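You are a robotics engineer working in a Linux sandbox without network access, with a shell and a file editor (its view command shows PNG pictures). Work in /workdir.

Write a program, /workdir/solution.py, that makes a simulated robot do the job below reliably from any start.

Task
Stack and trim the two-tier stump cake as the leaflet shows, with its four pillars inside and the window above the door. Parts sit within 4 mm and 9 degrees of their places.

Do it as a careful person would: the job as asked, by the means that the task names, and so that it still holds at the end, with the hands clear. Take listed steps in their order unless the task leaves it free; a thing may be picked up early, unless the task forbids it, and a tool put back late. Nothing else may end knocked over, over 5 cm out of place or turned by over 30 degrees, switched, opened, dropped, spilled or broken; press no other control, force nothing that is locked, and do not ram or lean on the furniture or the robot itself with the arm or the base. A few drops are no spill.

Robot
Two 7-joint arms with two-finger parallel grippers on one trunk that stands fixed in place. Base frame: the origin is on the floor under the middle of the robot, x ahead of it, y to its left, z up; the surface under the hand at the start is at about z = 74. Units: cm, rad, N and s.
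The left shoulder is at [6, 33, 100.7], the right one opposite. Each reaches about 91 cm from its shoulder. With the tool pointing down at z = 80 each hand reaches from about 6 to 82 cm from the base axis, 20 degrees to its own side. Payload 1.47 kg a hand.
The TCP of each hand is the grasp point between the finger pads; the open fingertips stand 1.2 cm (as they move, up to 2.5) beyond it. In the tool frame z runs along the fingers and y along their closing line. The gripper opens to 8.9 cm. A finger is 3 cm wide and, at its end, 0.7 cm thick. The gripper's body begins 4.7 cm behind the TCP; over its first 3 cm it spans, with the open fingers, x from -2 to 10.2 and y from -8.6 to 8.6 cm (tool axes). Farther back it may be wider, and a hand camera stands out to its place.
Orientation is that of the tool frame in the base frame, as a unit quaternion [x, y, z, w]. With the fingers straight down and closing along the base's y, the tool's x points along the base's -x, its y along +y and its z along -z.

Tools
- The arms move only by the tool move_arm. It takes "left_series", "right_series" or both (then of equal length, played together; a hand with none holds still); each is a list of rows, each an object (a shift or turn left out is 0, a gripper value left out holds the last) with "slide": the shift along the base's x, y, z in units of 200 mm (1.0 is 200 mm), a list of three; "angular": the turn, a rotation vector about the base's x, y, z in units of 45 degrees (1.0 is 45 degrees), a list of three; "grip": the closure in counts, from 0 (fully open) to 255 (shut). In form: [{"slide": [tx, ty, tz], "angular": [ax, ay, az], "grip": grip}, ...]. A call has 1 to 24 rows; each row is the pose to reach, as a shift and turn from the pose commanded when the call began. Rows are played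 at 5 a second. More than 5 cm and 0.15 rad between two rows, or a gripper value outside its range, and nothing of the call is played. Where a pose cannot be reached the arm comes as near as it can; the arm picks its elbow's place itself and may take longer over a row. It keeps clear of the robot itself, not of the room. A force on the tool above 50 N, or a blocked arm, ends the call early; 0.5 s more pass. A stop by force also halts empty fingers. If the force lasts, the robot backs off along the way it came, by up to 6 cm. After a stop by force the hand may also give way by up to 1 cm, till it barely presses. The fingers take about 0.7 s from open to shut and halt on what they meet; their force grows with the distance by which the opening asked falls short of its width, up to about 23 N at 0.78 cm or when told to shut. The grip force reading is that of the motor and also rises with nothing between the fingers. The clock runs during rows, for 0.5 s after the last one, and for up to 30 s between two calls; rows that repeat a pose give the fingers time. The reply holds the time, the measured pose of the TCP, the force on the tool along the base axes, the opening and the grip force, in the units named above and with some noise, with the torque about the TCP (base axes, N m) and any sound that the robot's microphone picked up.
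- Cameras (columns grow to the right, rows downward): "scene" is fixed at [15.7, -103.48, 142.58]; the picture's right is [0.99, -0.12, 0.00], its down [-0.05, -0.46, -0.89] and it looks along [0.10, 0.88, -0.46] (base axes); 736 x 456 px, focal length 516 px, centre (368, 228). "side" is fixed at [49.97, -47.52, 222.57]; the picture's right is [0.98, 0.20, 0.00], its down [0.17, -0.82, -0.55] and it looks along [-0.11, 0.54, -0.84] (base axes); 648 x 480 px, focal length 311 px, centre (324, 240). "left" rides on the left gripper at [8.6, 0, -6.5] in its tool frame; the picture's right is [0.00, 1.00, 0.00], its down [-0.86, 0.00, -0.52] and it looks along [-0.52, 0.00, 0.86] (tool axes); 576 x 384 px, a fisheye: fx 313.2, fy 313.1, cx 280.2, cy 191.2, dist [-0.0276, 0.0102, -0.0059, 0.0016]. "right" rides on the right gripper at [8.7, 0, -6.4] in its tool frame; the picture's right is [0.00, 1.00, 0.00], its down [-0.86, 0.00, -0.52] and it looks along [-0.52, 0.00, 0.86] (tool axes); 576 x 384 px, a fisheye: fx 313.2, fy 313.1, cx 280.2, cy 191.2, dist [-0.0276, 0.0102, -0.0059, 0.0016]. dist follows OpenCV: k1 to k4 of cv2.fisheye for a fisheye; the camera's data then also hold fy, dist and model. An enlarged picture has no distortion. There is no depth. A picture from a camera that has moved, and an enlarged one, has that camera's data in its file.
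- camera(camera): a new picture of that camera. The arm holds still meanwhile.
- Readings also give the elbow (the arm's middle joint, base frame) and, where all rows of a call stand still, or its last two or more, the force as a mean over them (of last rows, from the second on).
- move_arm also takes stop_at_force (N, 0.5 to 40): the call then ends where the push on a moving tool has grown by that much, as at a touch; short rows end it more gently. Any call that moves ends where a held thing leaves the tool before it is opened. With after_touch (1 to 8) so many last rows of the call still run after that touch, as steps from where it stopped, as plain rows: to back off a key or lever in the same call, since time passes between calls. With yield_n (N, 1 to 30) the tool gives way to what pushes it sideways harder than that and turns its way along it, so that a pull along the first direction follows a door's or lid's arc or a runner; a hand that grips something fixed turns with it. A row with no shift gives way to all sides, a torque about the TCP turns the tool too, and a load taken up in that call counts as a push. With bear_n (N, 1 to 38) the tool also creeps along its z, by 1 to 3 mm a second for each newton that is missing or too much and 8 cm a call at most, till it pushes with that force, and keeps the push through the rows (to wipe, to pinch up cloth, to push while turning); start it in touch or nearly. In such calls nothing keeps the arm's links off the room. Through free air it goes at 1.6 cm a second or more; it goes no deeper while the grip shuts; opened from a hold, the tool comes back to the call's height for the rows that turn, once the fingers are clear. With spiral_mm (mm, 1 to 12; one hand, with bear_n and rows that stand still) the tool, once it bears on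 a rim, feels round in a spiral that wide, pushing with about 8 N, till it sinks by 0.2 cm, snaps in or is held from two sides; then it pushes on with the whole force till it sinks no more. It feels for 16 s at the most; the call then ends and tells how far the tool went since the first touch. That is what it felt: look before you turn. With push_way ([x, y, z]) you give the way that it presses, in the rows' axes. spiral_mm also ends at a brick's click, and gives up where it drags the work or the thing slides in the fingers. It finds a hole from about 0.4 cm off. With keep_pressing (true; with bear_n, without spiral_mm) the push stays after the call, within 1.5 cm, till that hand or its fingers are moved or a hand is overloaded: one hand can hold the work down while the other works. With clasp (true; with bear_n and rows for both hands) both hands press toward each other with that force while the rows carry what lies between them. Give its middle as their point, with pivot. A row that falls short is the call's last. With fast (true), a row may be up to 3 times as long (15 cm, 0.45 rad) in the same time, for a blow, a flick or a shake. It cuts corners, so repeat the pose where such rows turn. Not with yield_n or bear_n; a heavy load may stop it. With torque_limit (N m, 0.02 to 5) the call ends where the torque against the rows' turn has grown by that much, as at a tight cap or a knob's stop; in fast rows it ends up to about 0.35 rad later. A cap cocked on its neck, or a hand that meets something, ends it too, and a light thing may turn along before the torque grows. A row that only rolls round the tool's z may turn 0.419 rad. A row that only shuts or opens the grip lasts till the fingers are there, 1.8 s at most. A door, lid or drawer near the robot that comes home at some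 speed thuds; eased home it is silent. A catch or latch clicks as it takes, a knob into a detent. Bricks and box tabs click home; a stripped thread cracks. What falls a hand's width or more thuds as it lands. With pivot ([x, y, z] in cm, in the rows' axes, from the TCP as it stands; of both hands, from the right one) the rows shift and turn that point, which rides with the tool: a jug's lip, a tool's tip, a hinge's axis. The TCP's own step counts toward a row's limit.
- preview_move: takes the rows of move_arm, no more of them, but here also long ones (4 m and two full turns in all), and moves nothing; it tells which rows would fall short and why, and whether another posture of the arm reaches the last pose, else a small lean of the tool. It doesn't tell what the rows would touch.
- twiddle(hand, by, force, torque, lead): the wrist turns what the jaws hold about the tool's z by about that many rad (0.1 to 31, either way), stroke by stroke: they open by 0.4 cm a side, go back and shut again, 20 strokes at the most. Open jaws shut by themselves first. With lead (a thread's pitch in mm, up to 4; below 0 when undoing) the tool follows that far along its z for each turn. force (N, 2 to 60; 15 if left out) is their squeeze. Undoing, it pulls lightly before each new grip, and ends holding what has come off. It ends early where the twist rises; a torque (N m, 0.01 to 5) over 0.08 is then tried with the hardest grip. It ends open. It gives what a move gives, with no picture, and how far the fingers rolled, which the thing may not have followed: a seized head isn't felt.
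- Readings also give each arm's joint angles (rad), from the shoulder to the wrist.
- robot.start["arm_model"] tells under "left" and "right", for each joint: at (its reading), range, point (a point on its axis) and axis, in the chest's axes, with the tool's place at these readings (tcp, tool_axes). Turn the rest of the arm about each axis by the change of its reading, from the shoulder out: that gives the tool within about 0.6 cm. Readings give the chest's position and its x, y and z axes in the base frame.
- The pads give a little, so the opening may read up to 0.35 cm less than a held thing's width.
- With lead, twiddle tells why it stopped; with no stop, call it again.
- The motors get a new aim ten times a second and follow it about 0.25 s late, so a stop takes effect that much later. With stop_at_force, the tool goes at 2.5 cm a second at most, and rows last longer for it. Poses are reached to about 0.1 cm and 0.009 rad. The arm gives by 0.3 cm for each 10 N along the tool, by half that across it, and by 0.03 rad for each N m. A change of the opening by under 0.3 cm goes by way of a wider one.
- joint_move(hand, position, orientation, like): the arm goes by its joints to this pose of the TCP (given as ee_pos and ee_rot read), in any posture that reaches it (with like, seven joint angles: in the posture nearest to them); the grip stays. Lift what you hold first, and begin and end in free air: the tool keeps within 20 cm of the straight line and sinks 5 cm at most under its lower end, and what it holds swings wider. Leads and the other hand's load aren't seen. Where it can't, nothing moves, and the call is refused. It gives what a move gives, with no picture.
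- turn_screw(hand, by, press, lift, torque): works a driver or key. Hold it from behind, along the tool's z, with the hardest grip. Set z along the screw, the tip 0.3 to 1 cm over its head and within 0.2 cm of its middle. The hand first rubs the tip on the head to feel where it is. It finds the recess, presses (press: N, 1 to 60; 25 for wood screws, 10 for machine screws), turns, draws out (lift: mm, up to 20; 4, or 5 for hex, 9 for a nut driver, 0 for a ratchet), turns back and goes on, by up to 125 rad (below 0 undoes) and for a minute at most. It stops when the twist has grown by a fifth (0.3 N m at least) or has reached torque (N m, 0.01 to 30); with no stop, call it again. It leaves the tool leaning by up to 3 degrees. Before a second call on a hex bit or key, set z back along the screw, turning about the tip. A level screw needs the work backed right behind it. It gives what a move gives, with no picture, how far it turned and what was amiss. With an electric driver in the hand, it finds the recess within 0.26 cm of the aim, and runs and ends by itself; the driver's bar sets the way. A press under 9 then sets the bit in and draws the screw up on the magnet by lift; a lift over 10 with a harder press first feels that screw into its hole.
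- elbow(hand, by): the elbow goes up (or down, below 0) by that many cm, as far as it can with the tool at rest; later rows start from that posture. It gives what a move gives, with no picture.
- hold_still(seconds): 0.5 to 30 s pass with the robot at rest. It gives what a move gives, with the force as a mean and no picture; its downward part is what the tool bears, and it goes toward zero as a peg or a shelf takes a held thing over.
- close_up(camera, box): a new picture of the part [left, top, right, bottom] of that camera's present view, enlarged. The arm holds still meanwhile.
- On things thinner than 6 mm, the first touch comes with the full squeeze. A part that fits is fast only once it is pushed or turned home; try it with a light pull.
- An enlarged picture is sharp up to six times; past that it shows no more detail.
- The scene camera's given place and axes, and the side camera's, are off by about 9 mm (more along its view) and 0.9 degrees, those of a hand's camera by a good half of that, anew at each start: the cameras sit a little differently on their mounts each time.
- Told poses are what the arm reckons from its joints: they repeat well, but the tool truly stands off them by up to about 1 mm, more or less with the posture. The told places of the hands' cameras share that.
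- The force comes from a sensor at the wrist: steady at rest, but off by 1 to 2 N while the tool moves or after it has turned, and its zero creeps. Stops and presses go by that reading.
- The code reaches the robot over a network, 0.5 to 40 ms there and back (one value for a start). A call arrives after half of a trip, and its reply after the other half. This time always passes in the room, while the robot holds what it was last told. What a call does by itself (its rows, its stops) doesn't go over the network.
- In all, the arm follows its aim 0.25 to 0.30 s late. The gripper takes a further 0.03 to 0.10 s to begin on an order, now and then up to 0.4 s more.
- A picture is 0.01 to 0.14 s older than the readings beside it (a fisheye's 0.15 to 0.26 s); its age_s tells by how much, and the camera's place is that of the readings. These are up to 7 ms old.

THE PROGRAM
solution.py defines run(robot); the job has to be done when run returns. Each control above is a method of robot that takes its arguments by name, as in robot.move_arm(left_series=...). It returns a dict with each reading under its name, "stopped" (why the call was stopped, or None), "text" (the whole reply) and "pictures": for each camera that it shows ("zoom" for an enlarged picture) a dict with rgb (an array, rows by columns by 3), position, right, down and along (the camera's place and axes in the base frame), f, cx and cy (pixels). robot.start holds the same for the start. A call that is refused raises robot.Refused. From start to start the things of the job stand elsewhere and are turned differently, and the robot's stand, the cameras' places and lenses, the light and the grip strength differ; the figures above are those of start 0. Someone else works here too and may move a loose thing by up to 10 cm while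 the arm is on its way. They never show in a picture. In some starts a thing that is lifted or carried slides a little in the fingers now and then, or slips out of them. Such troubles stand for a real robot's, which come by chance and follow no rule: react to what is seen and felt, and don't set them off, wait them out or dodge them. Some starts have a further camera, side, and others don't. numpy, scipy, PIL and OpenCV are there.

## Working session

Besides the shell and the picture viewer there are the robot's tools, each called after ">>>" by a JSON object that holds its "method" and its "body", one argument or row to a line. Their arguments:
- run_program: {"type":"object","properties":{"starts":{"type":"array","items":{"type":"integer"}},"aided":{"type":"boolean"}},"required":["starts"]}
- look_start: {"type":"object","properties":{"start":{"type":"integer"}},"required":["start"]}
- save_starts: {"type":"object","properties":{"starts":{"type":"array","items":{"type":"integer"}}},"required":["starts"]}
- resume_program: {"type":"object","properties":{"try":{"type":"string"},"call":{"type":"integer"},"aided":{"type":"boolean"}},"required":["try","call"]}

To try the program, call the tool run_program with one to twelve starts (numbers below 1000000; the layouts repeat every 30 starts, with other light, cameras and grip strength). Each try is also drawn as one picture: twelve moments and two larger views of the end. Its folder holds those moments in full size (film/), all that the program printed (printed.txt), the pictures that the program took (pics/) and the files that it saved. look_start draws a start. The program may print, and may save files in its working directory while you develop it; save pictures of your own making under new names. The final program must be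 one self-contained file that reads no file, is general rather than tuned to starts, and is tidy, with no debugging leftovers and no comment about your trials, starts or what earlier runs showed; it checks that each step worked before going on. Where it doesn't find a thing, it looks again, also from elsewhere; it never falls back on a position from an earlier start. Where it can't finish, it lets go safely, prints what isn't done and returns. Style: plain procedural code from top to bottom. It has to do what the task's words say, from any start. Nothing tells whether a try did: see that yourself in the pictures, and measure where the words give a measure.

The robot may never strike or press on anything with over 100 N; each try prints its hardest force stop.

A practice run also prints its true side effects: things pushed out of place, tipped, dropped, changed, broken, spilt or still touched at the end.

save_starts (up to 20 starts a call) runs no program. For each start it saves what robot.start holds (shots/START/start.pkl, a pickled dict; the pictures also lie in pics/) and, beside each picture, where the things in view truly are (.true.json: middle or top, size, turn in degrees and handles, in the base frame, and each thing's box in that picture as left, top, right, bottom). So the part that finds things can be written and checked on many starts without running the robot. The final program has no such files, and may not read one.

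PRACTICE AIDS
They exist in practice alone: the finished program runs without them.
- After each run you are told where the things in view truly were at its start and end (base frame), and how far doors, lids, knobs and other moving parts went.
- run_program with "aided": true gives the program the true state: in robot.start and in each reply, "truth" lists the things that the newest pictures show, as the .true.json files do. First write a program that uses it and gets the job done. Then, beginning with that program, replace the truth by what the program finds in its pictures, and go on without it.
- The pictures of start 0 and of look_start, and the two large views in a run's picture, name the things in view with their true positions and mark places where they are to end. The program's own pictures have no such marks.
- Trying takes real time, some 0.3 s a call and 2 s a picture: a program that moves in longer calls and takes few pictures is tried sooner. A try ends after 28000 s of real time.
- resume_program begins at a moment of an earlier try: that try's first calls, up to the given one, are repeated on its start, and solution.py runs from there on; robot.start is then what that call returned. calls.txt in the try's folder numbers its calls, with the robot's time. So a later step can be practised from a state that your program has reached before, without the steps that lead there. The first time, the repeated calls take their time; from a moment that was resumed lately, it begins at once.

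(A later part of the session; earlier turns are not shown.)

```bash
cd /workdir/dev && cat src/b_vision.py src/c_arm.py
```

```text
# ---------------------------------------------------------------- pictures

# Ranges of log red/green, log green/blue (both against the table's) and log brightness.
COLOURS = {
    "red": ((0.40, 2.0), (-0.50, 0.05), (-2.5, 2.0)),
    "orange": ((0.16, 0.55), (0.17, 0.90), (-1.2, 2.0)),
    "rust": ((0.17, 0.52), (-0.10, 0.19), (-1.0, 2.0)),
    "teal": ((-1.50, -0.24), (-0.50, -0.02), (-2.5, 2.0)),
    "yellow": ((-0.03, 0.17), (0.24, 1.20), (-1.0, 2.0)),
    "moss": ((-0.50, -0.12), (0.08, 0.90), (-1.5, 2.0)),
    "white": ((-0.22, -0.04), (-0.38, -0.10), (-0.65, 2.0)),
}


def project(pic, points):
    x, y, z = np.moveaxis((np.asarray(points, float) - pic["pose"][:3, 3]) @ pic["pose"][:3, :3], -1, 0)
    if pic["dist"] is None:
        gain = 1 / np.maximum(z, 1e-3)
    else:
        radius = np.hypot(x, y) + 1e-9
        angle = np.arctan2(radius, z)
        gain = angle * np.polyval(pic["dist"], angle ** 2) / radius
    return np.stack([x * gain, y * gain], -1) * pic["f"] + pic["centre"]


def rays_of(pic, pixels):
    flat = (np.asarray(pixels, float) - pic["centre"]) / pic["f"]
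    radius = norm(flat, axis=-1, keepdims=True) + 1e-9
    angle = np.arctan(radius)
    if pic["dist"] is not None:
        for _ in range(6):
            angle = radius / np.polyval(pic["dist"], angle ** 2)
    return np.concatenate([flat / radius * np.sin(angle), np.cos(angle)], -1) @ pic["pose"][:3, :3].T


def sample(image, pixels, outside=0.0):
    pixels = np.clip(pixels, -1e4, 1e4).astype(np.float32)
    return cv2.remap(image, pixels[..., 0], pixels[..., 1], cv2.INTER_LINEAR,
                     borderMode=cv2.BORDER_CONSTANT, borderValue=(outside,) * 3)


def within(pic, pixels, border=2):
    return ((pixels > border) & (pixels < np.array(pic["rgb"].shape[1::-1]) - 1 - border)).all(-1)


def tints(rgb):
    red, green, blue = np.moveaxis(np.log(rgb + 8), -1, 0)
    bright = np.log(rgb.mean(-1) + 8)
    return np.stack([red - green, green - blue, bright - np.percentile(bright, 65)], -1).astype(np.float32)


def likeness(pic, colour, shaded=False):
    """How much each pixel has a colour, from 0 to 1. With shaded, its brightness doesn't count."""
    if (colour, shaded) not in pic:
        tint = tints(pic["rgb"]) - state["table tint"][pic["hand"]]
        low, high = np.array(COLOURS[colour]).T
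        inside = np.minimum(tint - low, high - tint) / (0.06, 0.08, 0.3) + 0.5
        pic[colour, shaded] = inside.clip(0, 1)[..., :2 if shaded else 3].prod(-1).astype(np.float32)
    return pic[colour, shaded]


def read_picture(hand, raw, tool, opening):
    """A camera's picture with its calibrated pose and the hand's own fingers as they stood."""
    told = np.eye(4)
    told[:3] = np.array([raw["right"], raw["down"], raw["along"], raw["position"]], float).T
    told[:3, :3] = Rotation.from_matrix(told[:3, :3]).as_matrix()
    told[:3, 3] += state["offset"][hand]
    fisheye = raw.get("dist") is not None and np.any(raw["dist"])
    return dict(hand=hand, told=told, pose=told @ state["mount"][hand], tool=tool,
                rgb=cv2.GaussianBlur(np.asarray(raw["rgb"], np.float32), (0, 0), 0.6 if fisheye else 1.0),
                f=np.array([raw["f"], raw.get("fy", raw["f"]) if fisheye else raw["f"]]),
                centre=np.array([raw["cx"], raw["cy"]]) - 0.5,
                dist=np.r_[raw["dist"][::-1], 1.0] if fisheye else None,
                fingers=[body for pose in finger_poses(opening) for body in placed(FINGER, tool @ pose)]
                + placed(PALM[:1], tool))


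def table_tint(pic):
    """The commonest tint of the surface in front of a hand camera."""
    xs, ys = np.meshgrid(np.arange(0, 28, 0.5), np.arange(-30, 30, 0.5))
    pixels = project(pic, np.stack([xs + pic["pose"][0, 3], ys + pic["pose"][1, 3], xs * 0 + state["table"]], -1))
    seen = sample(tints(pic["rgb"]), pixels)[within(pic, pixels)]
    seen = seen[seen[:, 2] > -0.5, :2]
    tint = np.median(seen[seen[:, 1] > np.percentile(seen[:, 1], 30)], axis=0)
    for width in (0.08, 0.05, 0.04):
        tint = np.median(seen[norm(seen - tint, axis=1) < width], axis=0)
    return np.r_[tint, 0.0]


# ---------------------------------------------------------------- fitting a shape to pictures

def outline(pic, shape, pose, others):
    """Points on the visible outlines of a shape, their outward normals in the picture, their solids."""
    scale = pic["f"][0] / norm(apply(pose, shape[0]["middle"]) - pic["pose"][:3, 3])
    points, normals, owners = [], [], []
    for index, piece in enumerate(shape):
        if piece["sharp"]:
            flat = project(pic, apply(pose, piece["corners"]))
            ring = cv2.convexHull(flat.astype(np.float32), returnPoints=False)[:, 0]
            sides = flat[np.roll(ring, -1)] - flat[ring]
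            lengths = norm(sides, axis=1) + 1e-9
            at = np.linspace(0, lengths.sum(), int(np.clip(lengths.sum() / scale / 0.16, 12, 200)), endpoint=False)
            side = np.searchsorted(np.cumsum(lengths), at, side="right")
            rest = ((np.cumsum(lengths)[side] - at) / lengths[side])[:, None]
            points.append(piece["corners"][ring[side]] * rest + piece["corners"][np.roll(ring, -1)[side]] * (1 - rest))
            normals.append(sides[side, ::-1] * (1, -1) / lengths[side, None])
            owners.append(np.full(len(at), index))
    points, normals, owners = np.vstack(points), np.vstack(normals), np.concatenate(owners)
    pixels, eye = project(pic, apply(pose, points)), pic["pose"][:3, 3]
    bodies = placed(shape, pose) + others + pic["fingers"]
    inner = cast(bodies, eye, rays_of(pic, pixels - normals * 0.04 * scale))[0]
    outer, outer_far = cast(bodies, eye, rays_of(pic, pixels + normals * 0.1 * scale))
    hidden = (outer >= len(shape)) & (outer_far < norm(apply(pose, points) - eye, axis=1) - 0.5)
    keep = (inner == owners) & (outer != owners) & ~hidden & within(pic, pixels, 4)
    return points[keep], normals[keep], owners[keep], scale


def find_edges(pic, shape, pose, others, reach):
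    """For each outline point, the picture's best edge within reach along its normal, and its strength."""
    points, normals, owners, scale = outline(pic, shape, pose, others)
    if not len(points):
        return None
    pixels = project(pic, apply(pose, points))
    blur = max(1.0, reach * scale / 14)
    gap, span = round(2.5 * blur), max(reach * scale, 2.0)
    steps = np.arange(-math.ceil(span) - gap, math.ceil(span) + gap + 1)
    lines = pixels[:, None] + normals[:, None] * steps[:, None]
    beside = normals[:, None, ::-1] * (1, -1) * max(1.0, 0.04 * scale)
    rgb = sum(sample(pic["rgb"], lines + k * beside) for k in (-1, 0, 1)) / 3
    rise = ndimage.gaussian_filter1d(rgb, blur, axis=1, order=1, mode="nearest")
    slope = norm(rise, axis=2)
    contrast = slope * (blur + 1) * 2.5 / (rgb.mean(2) + 25) * within(pic, lines, gap)
    worth = contrast / (contrast + 0.15)
    for index in np.unique(owners):
        mine, colour = owners == index, shape[index]["colour"]
        if colour == "dark":
            worth[mine] *= np.where(rise[mine].sum(2) > 0, 1, 0.1)
        elif colour in COLOURS:
            like = ndimage.gaussian_filter1d(sample(likeness(pic, colour, True), lines[mine]), blur, axis=1)
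            worth[mine] *= (0.25 + 0.75 * np.roll(like, gap, 1)) * (1 - 0.6 * np.roll(like, -gap, 1))
    worth *= (slope >= np.roll(slope, 1, 1)) & (slope >= np.roll(slope, -1, 1)) & (abs(steps) <= span)
    best = (worth * np.exp(-0.7 * (steps / span) ** 2)).argmax(1).clip(1, len(steps) - 2)
    before, peak, after = (slope[np.arange(len(best)), best + k] for k in (-1, 0, 1))
    where = steps[best] + (0.5 * (before - after) / np.minimum(before - 2 * peak + after, -1e-6)).clip(-0.5, 0.5)
    return dict(pic=pic, points=points, normals=normals / scale, found=pixels + normals * where[:, None],
                worth=worth[np.arange(len(best)), best])


def misfit(edges, world):
    return ((project(edges["pic"], world) - edges["found"]) * edges["normals"]).sum(1)


def fit(pics, shape, pose, sigma, others=(), reach=0.6, axes=None):
    """Moves a pose till the shape's outline lies on the pictures' edges.

    sigma tells how far the pose may be off along and about the given axes (else its own).
    Returns the pose and the share of the visible outline that has an edge.
    """
    axes = pose if axes is None else axes
    start, six, stiff = inv(axes) @ pose, np.zeros(6), 1 / np.array(sigma, float) ** 2
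    reaches = [max(0.12, reach * 0.68 ** k) for k in range(math.ceil(math.log(reach / 0.12) / 0.385) + 2)]
    for reach in reaches:
        seen = [edges for pic in pics if (edges := find_edges(pic, shape, pose, list(others), reach))]
        if not seen:
            return pose, 0.0
        trust = min(1, 30 / sum(len(edges["points"]) for edges in seen)) / (0.02 + 0.15 * reach) ** 2
        for _ in range(4):
            normal, push = np.diag(stiff), -stiff * six
            for edges in seen:
                world = apply(pose, edges["points"])
                error = misfit(edges, world)
                slope = np.stack([misfit(edges, world + 0.01 * axis) - error for axis in axes[:3, :3].T], 1) / 0.01
                rows = np.hstack([slope, np.radians(np.cross(apply(inv(axes), world) - six[:3], slope))])
                weight = trust * edges["worth"] / (1 + (error / (0.3 * reach)) ** 2)
                normal += rows.T @ (rows * weight[:, None])
                push -= rows.T @ (error * weight)
            step = np.linalg.solve(normal, push)
            six = np.r_[six[:3] + step[:3], turn_of(turn(*step[3:]) @ turn(*six[3:]))]
            pose = axes @ motion(six) @ start
    good = np.concatenate([(abs(misfit(e, apply(pose, e["points"]))) < 0.07) * np.minimum(1, e["worth"] / 0.25)
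                           for e in seen])
    return pose, good.sum() / max(len(good), 20)


def best_fit(pics, shape, pose, sigma, others, axes, starts):
    """Fits from the given pose and, if that is poor, from some (shift, turn) starts around it."""
    best, handicap = fit(pics, shape, pose, sigma, others, 0.6, axes), 0.08
    for start in starts if best[1] < 0.85 else ():
        other = fit(pics, shape, axes @ motion(start) @ inv(axes) @ pose, sigma, others, 0.6, axes)
        if other[1] > best[1] + handicap:
            best, handicap = other, 0.0
    return best


def colour_match(pics, shape, pose, others=(), around=None):
    """Overlap, from 0 to 1, of the pixels that have the shape's colours and those that should."""
    corners = apply(pose, np.vstack([piece["corners"] for piece in shape]))
    both = either = 1e-6
    for pic in pics:
        flat = project(pic, corners if around is None else around)
        xs, ys = np.meshgrid(*[np.linspace(low, high, 36) for low, high in zip(flat.min(0), flat.max(0))])
        pixels = np.stack([xs, ys], -1).reshape(1, -1, 2)
        first = cast(placed(shape, pose) + list(others) + pic["fingers"], pic["pose"][:3, 3], rays_of(pic, pixels[0]))[0]
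        shown = (first < len(shape)) & within(pic, pixels[0])
        for colour in {piece["colour"] for piece in shape} & set(COLOURS):
            like = sample(likeness(pic, colour), pixels)[0] * shown
            should = np.isin(first, [i for i, piece in enumerate(shape) if piece["colour"] == colour]) & shown
            both += like[should].sum()
            either += should.sum() + (0 if colour == "white" else like[~should].sum())
    return both / either if either > 10 else 0.0


# ---------------------------------------------------------------- the arms

def call(control, **arguments):
    reply = getattr(state["robot"], control)(**arguments)
    state["readings"].update(reply)
    return reply


def tool_of(hand):
    pose = shift(*(state["readings"][hand + "_ee_pos"] + state["offset"][hand]))
    pose[:3, :3] = Rotation.from_quat(state["readings"][hand + "_ee_rot"]).as_matrix()
    return pose


def joints_of(hand):
    return np.array(state["readings"][hand + "_joint angles"], float)


def opening_of(hand):
    return float(np.clip(state["readings"][hand + "_opening"], 0, FULL_OPEN))


def read_arm(start, hand):
    """The arm's joints as screws in the base frame."""
    model, chest = start["arm_model"][hand], shift(*start["chest position"])
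    chest[:3, :3] = np.transpose(start["chest axes"])
    axes = np.array(model["axis"]) @ chest[:3, :3].T
    axes /= norm(axes, axis=1, keepdims=True)
    points, screws, tool = apply(chest, model["point"]), np.zeros((7, 4, 4)), shift(*model["tcp"])
    screws[:, :3, :3] = [np.cross(np.eye(3), axis) for axis in axes]
    screws[:, :3, 3] = np.cross(points, axes)
    tool[:3, :3] = Rotation.from_matrix(np.transpose(model["tool_axes"])).as_matrix()
    return dict(axes=axes, points=points, screws=screws, tool=chest @ tool,
                at=np.array(model["at"]), limits=np.array(model["range"]).T)


def forward(hand, joints):
    """Tool poses, joint places and joint axes for rows of joint angles."""
    arm = state["arm"][hand]
    pose, points, axes = np.tile(np.eye(4), (len(joints), 1, 1)), [], []
    for k, screw in enumerate(arm["screws"]):
        points.append(pose[:, :3, :3] @ arm["points"][k] + pose[:, :3, 3])
        axes.append(pose[:, :3, :3] @ arm["axes"][k])
        angle = (joints[:, k] - arm["at"][k])[:, None, None]
        pose = pose @ (np.eye(4) + np.sin(angle) * screw + (1 - np.cos(angle)) * (screw @ screw))
    return pose @ arm["tool"], np.stack(points, 1), np.stack(axes, 1)


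def postures(hand, poses, like=None):
    """Elbow-up joint angles for tool poses, and how awkward each is (infinite if out of reach)."""
    arm, poses = state["arm"][hand], np.array(poses)
    low, high = arm["limits"]
    joints = np.tile([0, 0, 0, 1.8, 0, 1.5, 0] if like is None else like, (len(poses), 1))
    if like is None:
        wrist = poses[:, :3, 3] - 20 * poses[:, :3, 2] - arm["points"][0]
        joints[:, 0] = np.arctan2(wrist[:, 1], np.maximum(wrist[:, 0], 5)) * np.sign(arm["axes"][0, 2])
    rest, ease = joints.copy(), np.array([0.1, 0, 1, 0, 0.1, 0, 0])
    for step in range(36):
        tools, points, axes = forward(hand, joints)
        rolling = step > 12 or like is not None
        error = np.hstack([(poses[:, :3, 3] - tools[:, :3, 3]) / 30,
                           np.radians(turn_of(poses @ inv(tools))) if rolling
                           else np.cross(tools[:, :3, 2], poses[:, :3, 2])])
        if step == 12 and like is None:
            joints[:, 6] += np.radians(turn_of(poses @ inv(tools)) * axes[:, 6]).sum(1)
            joints[:, 6] = (joints[:, 6] + math.pi) % (2 * math.pi) - math.pi
            continue
        slopes = np.concatenate([np.cross(axes, tools[:, None, :3, 3] - points) / 30, axes], 2)
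        inward = np.clip(joints, low + 0.35, high - 0.35) - joints
        firm = 1e4 if step > 20 else 300
        normal = firm * slopes @ slopes.transpose(0, 2, 1) + np.eye(7) * (ease + 8 * (inward != 0) + 1.5)[:, None]
        push = firm * (slopes @ error[..., None])[..., 0] + ease * (rest - joints) + 8 * inward
        change = np.linalg.solve(normal, push[..., None])[..., 0]
        joints = joints + change / np.maximum(1, abs(change).max(1, keepdims=True) / 0.35)
    margin = np.minimum(joints - low, high - joints).min(1)
    agility = np.linalg.svd(slopes, compute_uv=False)[:, -1]
    cost = 0.5 * abs(joints[:, 2]) + 6 * np.maximum(0, 0.4 - margin) + 15 * np.maximum(0, 0.25 - agility)
    return joints, np.where((norm(error, axis=1) < 0.005) & (margin > 0.12) & (agility > 0.06), cost, np.inf)


def obstacles(*skip):
    """The solids of everything known, but for the given things and what is in a hand."""
    return [body for thing in state["things"] if thing["pose"] is not None and not thing.get("held")
            and not any(thing is other for other in skip) for body in placed(thing["shape"], thing["pose"])]


def arm_clearance(hand, joints, bodies):
    """Least distance from the forearm and wrist, taken as rows of balls, to the solids."""
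    tools, points, _ = forward(hand, np.atleast_2d(joints))
    balls = [points[:, 3] + (points[:, 5] - points[:, 3]) * k for k in (0, 0.25, 0.5, 0.75, 1)]
    balls += [points[:, 6]] + [tools[:, :3, 3] - back * tools[:, :3, 2] for back in (17, 21, 25)]
    return clearance(np.vstack(balls), bodies, np.repeat([6.5] * 4 + [7.0, 5.0, 4.5, 4.5, 4.5], len(tools)))


def carried_skin(hand):
    """Points on a hand as it is now, and on what it holds, in the tool's frame."""
    held = [apply(thing["held"][1], skin(piece, 1.0)) for thing in state["things"]
            if thing.get("held") and thing["held"][0] == hand for piece in thing["shape"]]
    return np.vstack([hand_skin(opening_of(hand))] + held)


def between(start, end, spacing=2.0):
    """Poses along the straight move from one pose to another."""
    move, spin = end[:3, 3] - start[:3, 3], turn_of(end @ inv(start))
    count = max(1, math.ceil(norm(move) / spacing), math.ceil(norm(spin) / spacing / 4))
    return [shift(*(start[:3, 3] + move * k / count)) @ turn(*(spin * k / count)) @ shift(*-start[:3, 3]) @ start
            for k in range(count + 1)]


def all_clear(poses, points, bodies, margin):
    return all(clearance(apply(pose, points), bodies, enough=margin) >= margin for pose in poses)


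def slide(hand, goal, step=4.0, guard=None, settle=0, opening=None):
    """Moves the tool straight, step cm a row. Returns False if a touch or anything else stopped it."""
    here = tool_of(hand)
    move, spin = goal[:3, 3] - here[:3, 3], turn_of(goal @ inv(here))
    count = max(1, math.ceil(norm(move) / step), math.ceil(norm(spin) / 7))
    extra = {} if opening is None else {"grip": round(255 * (1 - min(opening, FULL_OPEN) / FULL_OPEN))}
    for done in range(0, count, 20):
        shares = [k / count for k in range(1, min(20, count - done) + 1)]
        shares += shares[-1:] * (settle if done + 20 >= count else 0)
        rows = [dict(slide=(move * share / 20).tolist(), angular=(spin * share / 45).tolist(), **extra) for share in shares]
        if call("move_arm", **{hand + "_series": rows}, **({"stop_at_force": guard} if guard else {}))["stopped"]:
            return False
    return True


def set_opening(hand, opening):
    call("move_arm", **{hand + "_series": [{"grip": round(255 * (1 - min(opening, FULL_OPEN) / FULL_OPEN))}] * 2})


def arrived(hand, goal):
    error = inv(goal) @ tool_of(hand)
    return norm(error[:3, 3]) < 0.4 and norm(turn_of(error)) < 2


def ways_out(hand, pose, joints, points, bodies):
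    """The (length, pose, joints) of free places above a pose, some nearer the middle of the arm's reach."""
    inward, margin = np.clip(48 - pose[0, 3], -9, 9), min(1.5, clearance(apply(pose, points), bodies) - 0.3)
    moves = [(0, 0, 6), (0, 0, 12), (inward / 2, 0, 8), (0, 0, 19), (inward, 0, 19)]
    ends = [shift(*move) @ pose for move in moves]
    return [(0, pose, joints)] + [(norm(move), end, angles) for move, end, angles, cost
                                  in zip(moves, ends, *postures(hand, ends, joints))
                                  if cost < np.inf and all_clear(between(pose, end), points, bodies, margin)]


def travel(hand, goal):
    """Takes the hand to a pose through free air, lifting it on the way as needed."""
    park(HANDS[1 - HANDS.index(hand)])
    return free_move(hand, goal)


def swing(hand, pose, joints):
    """Takes the arm by its joints to a pose. False if that is refused or stopped."""
    try:
        return not call("joint_move", hand=hand, position=(pose[:3, 3] - state["offset"][hand]).tolist(),
                        orientation=Rotation.from_matrix(pose[:3, :3]).as_quat().tolist(), like=joints.tolist())["stopped"]
    except state["robot"].Refused:
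        return False


def free_move(hand, goal):
    here, points = tool_of(hand), carried_skin(hand)
    bodies = obstacles() + placed(PALM, tool_of(HANDS[1 - HANDS.index(hand)]))
    margin = min([1.5] + [clearance(apply(pose, points), bodies) - 0.3 for pose in (here, goal)])
    (joints,), (cost,) = postures(hand, [goal])
    if cost == np.inf:
        return False
    if abs(joints - joints_of(hand)).max() < 0.4 and all_clear(between(here, goal, 1.0), points, bodies, margin):
        if slide(hand, goal, settle=2) and arrived(hand, goal):
            return True
    routes = itertools.product(ways_out(hand, tool_of(hand), joints_of(hand), points, bodies),
                               ways_out(hand, goal, joints, points, bodies))
    for (lift, up, first), (_, down, last) in sorted(routes, key=lambda route: route[0][0] + route[1][0]):
        path = np.linspace(first, last, 3 + int(abs(first - last).max() / 0.07))
        if arm_clearance(hand, path, bodies) > 1 and all_clear(forward(hand, path)[0], points, bodies, 2.5):
            if lift and not slide(hand, up):
                return False
            if not swing(hand, down, last):
                if all_clear(between(tool_of(hand), down), points, bodies, 2):
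                    slide(hand, down)
                if not arrived(hand, down):
                    return False
            return slide(hand, goal, settle=2) and arrived(hand, goal)
    return False


def park(hand):
    """Takes an idle hand up to its own side, out of the other's way."""
    side = 1 if hand == "left" else -1
    spots = [shift(33, 50 * side, 112) @ aim(heading) for heading in (-40 * side, -90 * side, 180, 90 * side)]
    if norm(tool_of(hand)[:3, 3] - spots[0][:3, 3]) > 3:
        roll = abs(postures(hand, spots)[0][:, 6] - joints_of(hand)[6])
        any(free_move(hand, spots[k]) for k in np.argsort(roll))


# ---------------------------------------------------------------- looking with a hand camera

def snap(hand):
    return read_picture(hand, call("camera", camera=hand)["pictures"][hand], tool_of(hand), opening_of(hand))


def zoom(hand, points):
    """An enlarged picture of some points, or a plain one if they don't fit into it."""
    view = dict(state["first"][hand], pose=tool_of(hand) @ LENS @ state["mount"][hand])
    size = np.array(view["rgb"].shape[1::-1])
    pixels = project(view, points).clip(0, size)
    side = max(96, np.ptp(pixels, axis=0).max() + 24)
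    if side > size[1] - 20:
        return snap(hand)
    corner = ((pixels.min(0) + pixels.max(0) - side) / 2).clip(0, size - side)
    reply = call("close_up", camera=hand, box=[int(v) for v in np.r_[corner, corner + side]])
    return read_picture(hand, reply["pictures"]["zoom"], tool_of(hand), opening_of(hand))


def corners_of(shape, pose, spread=0.0):
    corners = apply(pose, np.vstack([piece["corners"] for piece in shape]))
    return (corners[:, None] + box(*[(-spread, spread)] * 2, (0,))).reshape(-1, 3) if spread else corners


def viewpoint(target, distance, heading, pitch, roll=0.0, off=19.0):
    """The tool pose that shows a point from a distance, off degrees from the way the fingers point."""
    sight = np.array([-math.sin(math.radians(off)), 0, math.cos(math.radians(off))])
    return shift(*target) @ aim(heading, pitch, roll) @ shift(*(-distance * sight - LENS[:3, 3]))


def go_to_best(hands, choices):
    """Takes a hand to the cheapest of some (cost, pose) choices that is in free air. Returns that hand."""
    ranked, bodies = [], obstacles()
    for hand in hands:
        joints, costs = postures(hand, [pose for _, pose in choices])
        costs += 0.5 * abs(joints - joints_of(hand)).max(1) + [cost for cost, _ in choices]
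        ranked += [(costs[k], hand, k, joints[k]) for k in np.flatnonzero(costs < np.inf)]
    tries = 0
    for _, hand, k, joints in sorted(ranked, key=lambda entry: entry[0]):
        if all_clear([choices[k][1]], carried_skin(hand), bodies, 3) and arm_clearance(hand, joints, bodies) > 2:
            if travel(hand, choices[k][1]):
                return hand
            tries += 1
            if tries == 6:
                break
    return None


def view(hands, points, earlier=(), skip=(), like=None):
    """An enlarged picture of some points, from a free side that adds to the earlier pictures of them.

    With like, a hand that is turned as in that pose is preferred.
    """
    middle, bodies, choices = (points.min(0) + points.max(0)) / 2, obstacles(*skip), []
    nearest = max(19, 3 * norm(points - middle, axis=1).max())
    sights = [(middle - pic["pose"][:3, 3]) / norm(middle - pic["pose"][:3, 3]) for pic in earlier]
    probes = points[::max(1, len(points) // 24)]
    loads = [thing for thing in state["things"] if thing.get("held")]
    for heading, pitch, farther in itertools.product(range(0, 360, 30), (-15, 5, 22), (0, 8, 16)):
        pose = viewpoint(middle, nearest + farther, heading, pitch, off=11 if loads else 19)
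        eye = apply(pose, LENS[:3, 3])
        lengths = norm(probes - eye, axis=1)
        load = [body for thing in loads for body in placed(thing["shape"], pose @ thing["held"][1])]
        hidden = np.mean(cast(bodies + load, eye, (probes - eye) / lengths[:, None])[1] < lengths - 1.5)
        apart = min([norm((middle - eye) / norm(middle - eye) - sight) for sight in sights], default=1)
        turned = 0 if like is None else norm(turn_of(pose @ inv(like))) / 25
        choices.append((8 * hidden + 6 * max(0, 0.7 - apart) + farther / 12 + abs(pitch - 5) / 30 + turned, pose))
    hand = go_to_best(hands, choices)
    return zoom(hand, points) if hand else None
```

```bash
cd /workdir/dev && cat src/d_find.py
```

```text
# ---------------------------------------------------------------- finding the things

CELL = 0.2
HOLES = {"cake": [(PILLAR_HOLES, 1.09), (TOADSTOOL_HOLES, 0.46)], "tier": [(CANDLE_HOLES, 0.625)]}
# For each loose part: the usual area of its first colour, and the turns in which it can rest.
RESTING = {
    "door": (14.0, [turn(x=angle) for angle in (0, -43, 112)] + [turn(y=angle) for angle in (-90, 90)]),
    "fungus": (5.5, [turn()]),
    "toadstool": (5.5, [turn(x=73), turn(), turn(x=180)]),
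    "candle": (5.5, [turn(x=90)]),
    "pillar": (16.0, [turn(x=90)]),
}


def add_thing(kind, pose=None, shape=None, base=None):
    thing = dict(kind=kind, pose=pose, shape=shape or SHAPES[kind], base=base, held=None, done=False, misses=[])
    state["things"].append(thing)
    return thing


def things_of(*kinds):
    return [thing for thing in state["things"] if thing["kind"] in kinds]


def move_thing(thing, pose):
    """Gives a thing a new pose and takes along what stands on it."""
    for rider in state["things"]:
        if rider["base"] is thing:
            move_thing(rider, pose @ inv(thing["pose"]) @ rider["pose"])
    thing["pose"] = pose


def grid_of(xs, ys, cell=CELL):
    x, y = np.meshgrid(np.arange(*xs, cell), np.arange(*ys, cell))
    return np.stack([x, y, 0 * x], -1)


def from_above(pic, image, grid, height, bodies=()):
    """A picture's image laid on a level plane, and where that plane is in plain sight."""
    points, eye = grid + (0, 0, height), pic["pose"][:3, 3]
    pixels, sights = project(pic, points), (points[::3, ::3] - eye).reshape(-1, 3)
    lengths = norm(sights, axis=1)
    free = cast(pic["fingers"] + list(bodies), eye, sights / lengths[:, None])[1] > lengths - 0.5
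    free = free.reshape(points[::3, ::3].shape[:2]).repeat(3, 0).repeat(3, 1)[:grid.shape[0], :grid.shape[1]]
    return sample(image, pixels), free & within(pic, pixels)


def mean_of(layers):
    """The mean of (image, in sight) pairs."""
    return sum(image * seen for image, seen in layers) / np.maximum(sum(seen * 1.0 for _, seen in layers), 1)


def colour_map(pics, colour, grid, heights, bodies=()):
    return mean_of([from_above(pic, likeness(pic, colour), grid, z, bodies) for pic in pics for z in heights])


def hole_map(pics, radius, grid, height):
    """How much each place on a plane looks like a dark hole of a radius."""
    disc = cv2.getStructuringElement(cv2.MORPH_ELLIPSE, (2 * round(radius / CELL) + 5,) * 2)
    layers = []
    for pic in pics:
        bright, seen = from_above(pic, np.log(pic["rgb"][..., 0] + 12), grid, height)
        darker = cv2.morphologyEx(bright, cv2.MORPH_BLACKHAT, disc).clip(0, 0.9)
        layers.append((cv2.GaussianBlur(darker, (0, 0), 0.55 * radius / CELL), seen))
    return np.sqrt(mean_of(layers))


def best_match(layers, grid, yaws):
    """The level pose at which the (map, spots, weight) layers have the highest mean, and that mean."""
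    best, pad, (rows, columns) = (-1.0, None), round(10 / CELL), grid.shape[:2]
    padded = [np.pad(image * weight / len(spots), pad).astype(np.float32) for image, spots, weight in layers]
    for yaw in yaws:
        total = np.zeros((rows, columns), np.float32)
        for image, (_, spots, _) in zip(padded, layers):
            for i, j in np.round(np.array(spots) @ turn(z=yaw)[:2, :2].T / CELL + pad).astype(int):
                total += image[j:j + rows, i:i + columns]
        if total.max() > best[0]:
            best = total.max(), shift(*grid.reshape(-1, 3)[total.argmax()]) @ turn(z=yaw)
    return best[1], best[0] / sum(weight for _, _, weight in layers)


def find_tier(kind, pics, grid, heights, yaws=np.arange(0, 360, 2.5)):
    """The large or the small tier by the pattern of its holes, with its top at one of some heights."""
    found = []
    for height in heights:
        layers = [(hole_map(pics, radius, grid, height), spots, len(spots)) for spots, radius in HOLES[kind]]
        if kind == "tier":
            moss = cv2.dilate(colour_map(pics, "moss", grid, [height]), np.ones((3, 3)))
            layers.append((moss, lathe([(3.95, 0)], sides=16)[:, :2], 2))
        pose, score = best_match(layers, grid, yaws)
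        found.append((shift(z=height - (TIER_HEIGHT if kind == "tier" else 0)) @ pose, score))
    return max(found, key=lambda entry: entry[1])


def find_rack(pics, grid, rack):
    """The rack, by what stands in it and by its empty holes. None if it isn't seen."""
    riders = [thing for thing in state["things"] if thing["base"] is rack]
    bodies, table = obstacles(rack, *riders), state["table"]
    layers = [(np.maximum(colour_map(pics, SHAPES[kind][0]["colour"], grid, table + np.array(heights), bodies),
                          hole_map(pics, radius, grid, table + RACK_TOP)), RACK_PLACES[kind], weight)
              for kind, heights, radius, weight in (("pillar", (4, 6, 8), 1.05, 2), ("candle", (3.5, 5, 6.3), 0.55, 3))]
    pose, score = best_match(layers, grid, np.arange(0, 360, 2.0))
    shape = rack["shape"] + [moved(piece, inv(rack["pose"]) @ thing["pose"]) for thing in riders for piece in thing["shape"]]
    return fit(pics, shape, shift(z=table) @ pose, (1, 1, 0.01, 0.03, 0.03, 3), bodies)[0] if score > 0.35 else None


def find_leaflet(pics, cake):
    """The middle of the leaflet's lower edge: where a white sheet, 42 wide, begins behind the cake."""
    x, y = cake["pose"][:2, 3]
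    grid = grid_of((x + 5, x + 40), (y - 40, y + 40), 0.5)
    layers = [from_above(pic, likeness(pic, "white"), grid, state["table"], obstacles(*things_of("room"))) for pic in pics]
    vote = np.where(np.any([seen for _, seen in layers], axis=0), np.minimum(mean_of(layers) - 0.25, 0.25), 0.0)
    sheet = np.zeros((97, 17))
    sheet[6:-6, 2:8], sheet[6:-6, 8:] = -1, 0.7
    sheet[:6, 8:] = sheet[-6:, 8:] = -2
    scores = ndimage.correlate(vote, sheet, mode="constant")[50:-50, 14:-14]
    return shift(*grid[50:-50, 14:-14].reshape(-1, 3)[scores.argmax()][:2], state["table"])


def find_boards(pics, grid):
    """The flat marble boards, as low slabs that the fingers should keep off."""
    bodies = obstacles(*things_of("board", "door", "fungus", "toadstool"))
    grey = colour_map(pics, "white", grid, [state["table"] + 0.8], bodies) > 0.45
    grey = cv2.morphologyEx(grey.astype(np.uint8), cv2.MORPH_CLOSE, np.ones((5, 5)))
    grey = cv2.morphologyEx(grey, cv2.MORPH_OPEN, cv2.getStructuringElement(cv2.MORPH_ELLIPSE, (13, 13)))
    boards = []
    for contour in cv2.findContours(grey, cv2.RETR_EXTERNAL, cv2.CHAIN_APPROX_SIMPLE)[0]:
        (i, j), sides, yaw = cv2.minAreaRect(contour)
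        a, b = (np.array(sides) + 1) * CELL / 2
        if 4 < min(a, b) < 6.5 and max(a, b) < 14:
            pose = shift(grid[0, 0, 0] + i * CELL, grid[0, 0, 1] + j * CELL, state["table"]) @ turn(z=yaw)
            boards.append((pose, [solid("board", box((-a, a), (-b, b), (0, 0.8)))]))
    return boards


def blobs(pic, kind):
    """Places of the patches in a picture that have the colour and about the size of a loose part."""
    patches = cv2.morphologyEx((likeness(pic, SHAPES[kind][0]["colour"]) > 0.5).astype(np.uint8),
                               cv2.MORPH_OPEN, np.ones((2, 2) if pic["dist"] is not None else (5, 5)))
    count, _, sizes, middles = cv2.connectedComponentsWithStats(patches)
    if count < 2:
        return []
    eye, rays = pic["pose"][:3, 3], rays_of(pic, middles[1:])
    bodies = obstacles(*[thing for thing in things_of(*RESTING) if not thing["done"] and not thing["base"]])
    first, far = cast(bodies + pic["fingers"], eye, rays)
    found = []
    for ray, index, distance, pixels in zip(rays, first, far, sizes[1:, cv2.CC_STAT_AREA]):
        if 0 <= index < len(bodies) and bodies[index][1]["colour"] in ("table", "board", "plain", "dark"):
            distance -= (2.5 if kind == "door" else 1.2) / max(0.3, -ray[2])
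            share = pixels * (distance / pic["f"][0]) ** 2 / RESTING[kind][0]
            if 0.2 < share < 1.9:
                found.append((eye + ray * distance, min(share, 1.0)))
    return found


def sightings(pics, kind):
    """The places where pictures show a loose part that isn't yet done, the likeliest first."""
    groups = []
    for point, weight in sorted((blob for pic in pics for blob in blobs(pic, kind)), key=lambda blob: -blob[1]):
        group = next((group for group in groups if norm(group[0][0][:2] - point[:2]) < 3), None)
        if group is None:
            groups.append([(point, weight)])
        else:
            group.append((point, weight))
    groups.sort(key=lambda group: -sum(weight ** 2 for _, weight in group))
    return [np.average([point for point, _ in group], 0, [weight for _, weight in group]) for group in groups]


def level_spin(kind, pose):
    """A round part's pose, spun about its own axis so that its y axis is level."""
    if kind in ("door", "fungus", "tier") or tilt_of(pose) < 15:
        return pose
    return pose @ turn(z=math.degrees(math.atan2(pose[2, 1], pose[2, 0])))


def recognise(thing, pics, middle):
    """The pose of a loose part whose coloured piece is at about middle, and how well it fits."""
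    shape, others = thing["shape"], obstacles(thing, *things_of("room", "board"))
    around, guesses = middle + box(*[(-4.5, 4.5)] * 2, (-1, 1)), []
    for rest in RESTING[thing["kind"]][1]:
        poses = [shift(*middle) @ turn(z=yaw) @ rest @ shift(*-shape[0]["middle"]) for yaw in range(0, 360, 15)]
        guesses += [(colour_match(pics, shape, pose, others, around), pose) for pose in poses]
    fits = []
    for _, guess in sorted(guesses, key=lambda guess: -guess[0]):
        if len(fits) < 5 and all(norm(turn_of(guess @ inv(tried))) > 35 for _, _, tried in fits):
            pose, _ = fit(pics, shape, guess, (1, 1, 1, 25, 25, 25), others, reach=1.0)
            pose, support = fit(pics, shape, pose, (1, 1, 1, 25, 25, 25), others, reach=0.4)
            fits.append((support * colour_match(pics, shape, pose, others, around) ** 0.5, pose, guess))
    score, pose, _ = max(fits, key=lambda entry: entry[0])
    return level_spin(thing["kind"], pose), score


def inspect(thing, point):
    """Looks at a place from two or three sides and measures the loose part there. False if none is."""
    pics, normal, push = [], 0.02 * np.eye(3), 0.02 * point
    for _ in range(3):
        pic = view(HANDS, point + lathe([(5.0, 0)], sides=8), pics, skip=[thing])
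        near = [place for place, _ in blobs(pic, thing["kind"]) if norm(place[:2] - point[:2]) < 4.5] if pic else []
        if not near:
            return False
        pics.append(pic)
        eye = pic["pose"][:3, 3]
        ray = min(near, key=lambda place: norm(place - point)) - eye
        across = np.eye(3) - np.outer(ray, ray) / (ray @ ray)
        normal, push = normal + across, push + across @ eye
        point = np.linalg.solve(normal, push)
        if len(pics) > 1:
            pose, score = recognise(thing, pics, point)
            if score > (0.65 if len(pics) == 2 else 0.45):
                thing["pose"] = pose
                return True
    return False


def table_grid():
    wall = things_of("room")[0]["pose"][0, 3] + 19.5
    return grid_of((wall - 62, wall - 1), (-72, 72))


def survey():
    """Plain pictures of the whole table, from both hands."""
    wall, pics = things_of("room")[0]["pose"][0, 3] + 19.5, []
    nudge = np.array([(0, 0), (5, -7), (-4, 7)][state["surveys"] % 3])
    state["surveys"] += 1
    for hand in sorted(HANDS, key=lambda hand: abs(tool_of(hand)[1, 3])):
        side = 1 if hand == "left" else -1
        for back, across in ((42, 14), (20, 34), (42, 46)):
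            target = np.r_[np.array([wall - back, across * side]) + nudge, state["table"]]
            choices = [(abs(math.sin(math.radians(heading))) * 4 + abs(pitch + 15) / 15 + (distance - 36) / 6,
                        viewpoint(target, distance, heading, pitch))
                       for heading, pitch, distance in itertools.product(range(0, 360, 20), (-15, 0, 15), (36, 42))]
            if go_to_best([hand], choices):
                pics.append(snap(hand))
    state["survey"] = pics
    return pics


def hole_places(thing):
    return corners_of([piece for piece in thing["shape"] if piece["colour"] == "dark"], thing["pose"], 0.8)


def calibrate(hand, cake):
    """Finds how a hand's camera sits, and the cake, from pictures of its holes taken from many sides."""
    holes = np.array([(x, y, 0) for x, y in PILLAR_HOLES + TOADSTOOL_HOLES])
    ways = np.array(list(itertools.product(range(0, 360, 30), (-32, -10, 14), (-22, 0, 22), (23, 34))), float)
    marks = np.c_[np.cos(np.radians(ways[:, 0])), np.sin(np.radians(ways[:, 0])), ways[:, 1:] / (28, 28, 14)]
    used, seen = [], []
    while len(seen) < 6 and len(used) < 14:
        middle = apply(cake["pose"], (0, -0.7, 0))
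        poses = [viewpoint(middle, distance, heading, pitch, roll) for heading, pitch, roll, distance in ways]
        novelty = np.min([norm(marks - marks[k], axis=1) for k in used], axis=0) if used else 0 * ways[:, 0]
        if not go_to_best([hand], list(zip(-4 * novelty, poses))):
            break
        used.append(int(np.argmin([norm(pose - tool_of(hand)) for pose in poses])))
        pic = zoom(hand, hole_places(cake))
        grid = grid_of(middle[0] + np.array([-12, 12]), middle[1] + np.array([-12, 12]))
        pose, score = find_tier("cake", [pic], grid, [middle[2]])
        pose, support = fit([pic], cake["shape"], pose, (1, 1, 1, 3, 3, 3), reach=0.4)
        if score < 0.5 or support < 0.7 or norm(pose[:2, 3] - cake["pose"][:2, 3]) > 2.5:
            pose, score = find_tier("cake", [snap(hand)], grid_of((25, 85), (-35, 35)), [middle[2]])
            if score > 0.5 and norm(pose[:2, 3] - cake["pose"][:2, 3]) > 2.5:
                cake["pose"], seen = pose, []
            continue
        pixels = project(pic, apply(pose, holes))
        seen.append((pic, pixels, within(pic, pixels, 20) * norm(middle - pic["pose"][:3, 3]) / pic["f"][0]))
    if len(seen) < 4:
        return None

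    def errors(x):
        places = apply(cake["pose"] @ shift(*x[6:9]) @ turn(z=x[9]), holes)
        misses = [(project(dict(pic, pose=pic["told"] @ motion(x[:6])), places) - pixels) * scale[:, None] / 0.04
                  for pic, pixels, scale in seen]
        return np.r_[np.ravel(misses), x[:6] / 0.5]

    best = least_squares(errors, np.zeros(10)).x
    state["mount"][hand] = motion(best[:6])
    return cake["pose"] @ shift(*best[6:9]) @ turn(z=best[9])


def find_cake(pics):
    """The large tier by its holes, or by the small tier's once that covers them. None if not seen."""
    grid, top = grid_of((25, 85), (-36, 36)), state["table"] + CAKE_HEIGHT
    if any(tier["done"] for tier in things_of("tier")):
        pose, score = find_tier("tier", pics, grid, [top + TIER_SEAT[2, 3] + TIER_HEIGHT])
        pose = pose @ inv(TIER_SEAT)
    else:
        pose, score = find_tier("cake", pics, grid, [top])
    return pose if score > 0.5 else None


def find_ring(pics, tier):
    """The pastry ring: under the small tier, or else by its bright rim."""
    if tier["pose"][2, 3] > state["table"] + 3.5:
        return shift(*tier["pose"][:2, 3], state["table"])
    grid = table_grid()
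    rim = colour_map(pics, "white", grid, [state["table"] + 4], obstacles(*things_of("ring")))
    rim = np.sqrt(cv2.morphologyEx(rim.astype(np.float32), cv2.MORPH_TOPHAT, np.ones((5, 5))).clip(0))
    pose, score = best_match([(rim, lathe([(4.15, 0)])[:, :2], 1)], grid, [0])
    return shift(z=state["table"]) @ pose if score > 0.25 else None


def take_stock():
    """Surveys the table and notes where everything is that isn't yet on the cake."""
    pics, grid = survey(), table_grid()
    room, cake, tier, rack, ring = (things_of(kind)[0] for kind in ("room", "cake", "tier", "rack", "ring"))
    pose = find_cake(pics)
    if pose is not None and norm(pose[:2, 3] - cake["pose"][:2, 3]) > 1:
        move_thing(cake, pose)
    if not tier["done"] and not tier["held"]:
        pose, score = find_tier("tier", pics, grid, state["table"] + TIER_HEIGHT + np.array([4, 2.5, 1]))
        tier["pose"] = pose if score > 0.4 else None
        if tier["pose"] is not None and ring["pose"] is None:
            ring["pose"] = find_ring(pics, tier)
    pose = find_rack(pics, grid, rack)
    if pose is not None:
        move_thing(rack, pose)
    if state["surveys"] == 1:
        room["pose"] = find_leaflet(pics, cake)
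    state["things"] = [thing for thing in state["things"] if thing["kind"] != "board"]
    for pose, shape in find_boards(pics, grid):
        add_thing("board", pose, shape)
    for kind in RESTING:
        loose = [thing for thing in things_of(kind) if not (thing["done"] or thing["base"] or thing["held"])]
        for thing in loose:
            thing["pose"], thing["rough"] = None, True
        found = [recognise(loose[0], [pic for pic in pics if any(norm(point - place) < 3.5 for place, _ in blobs(pic, kind))], point)
                 for point in sightings(pics, kind)[:len(loose) + 2]] if loose else []
        state["places"][kind] = [pose for pose, _ in sorted(found, key=lambda entry: -entry[1])]
        for thing in loose:
            thing["pose"] = state["places"][kind].pop(0) if state["places"][kind] else None
```

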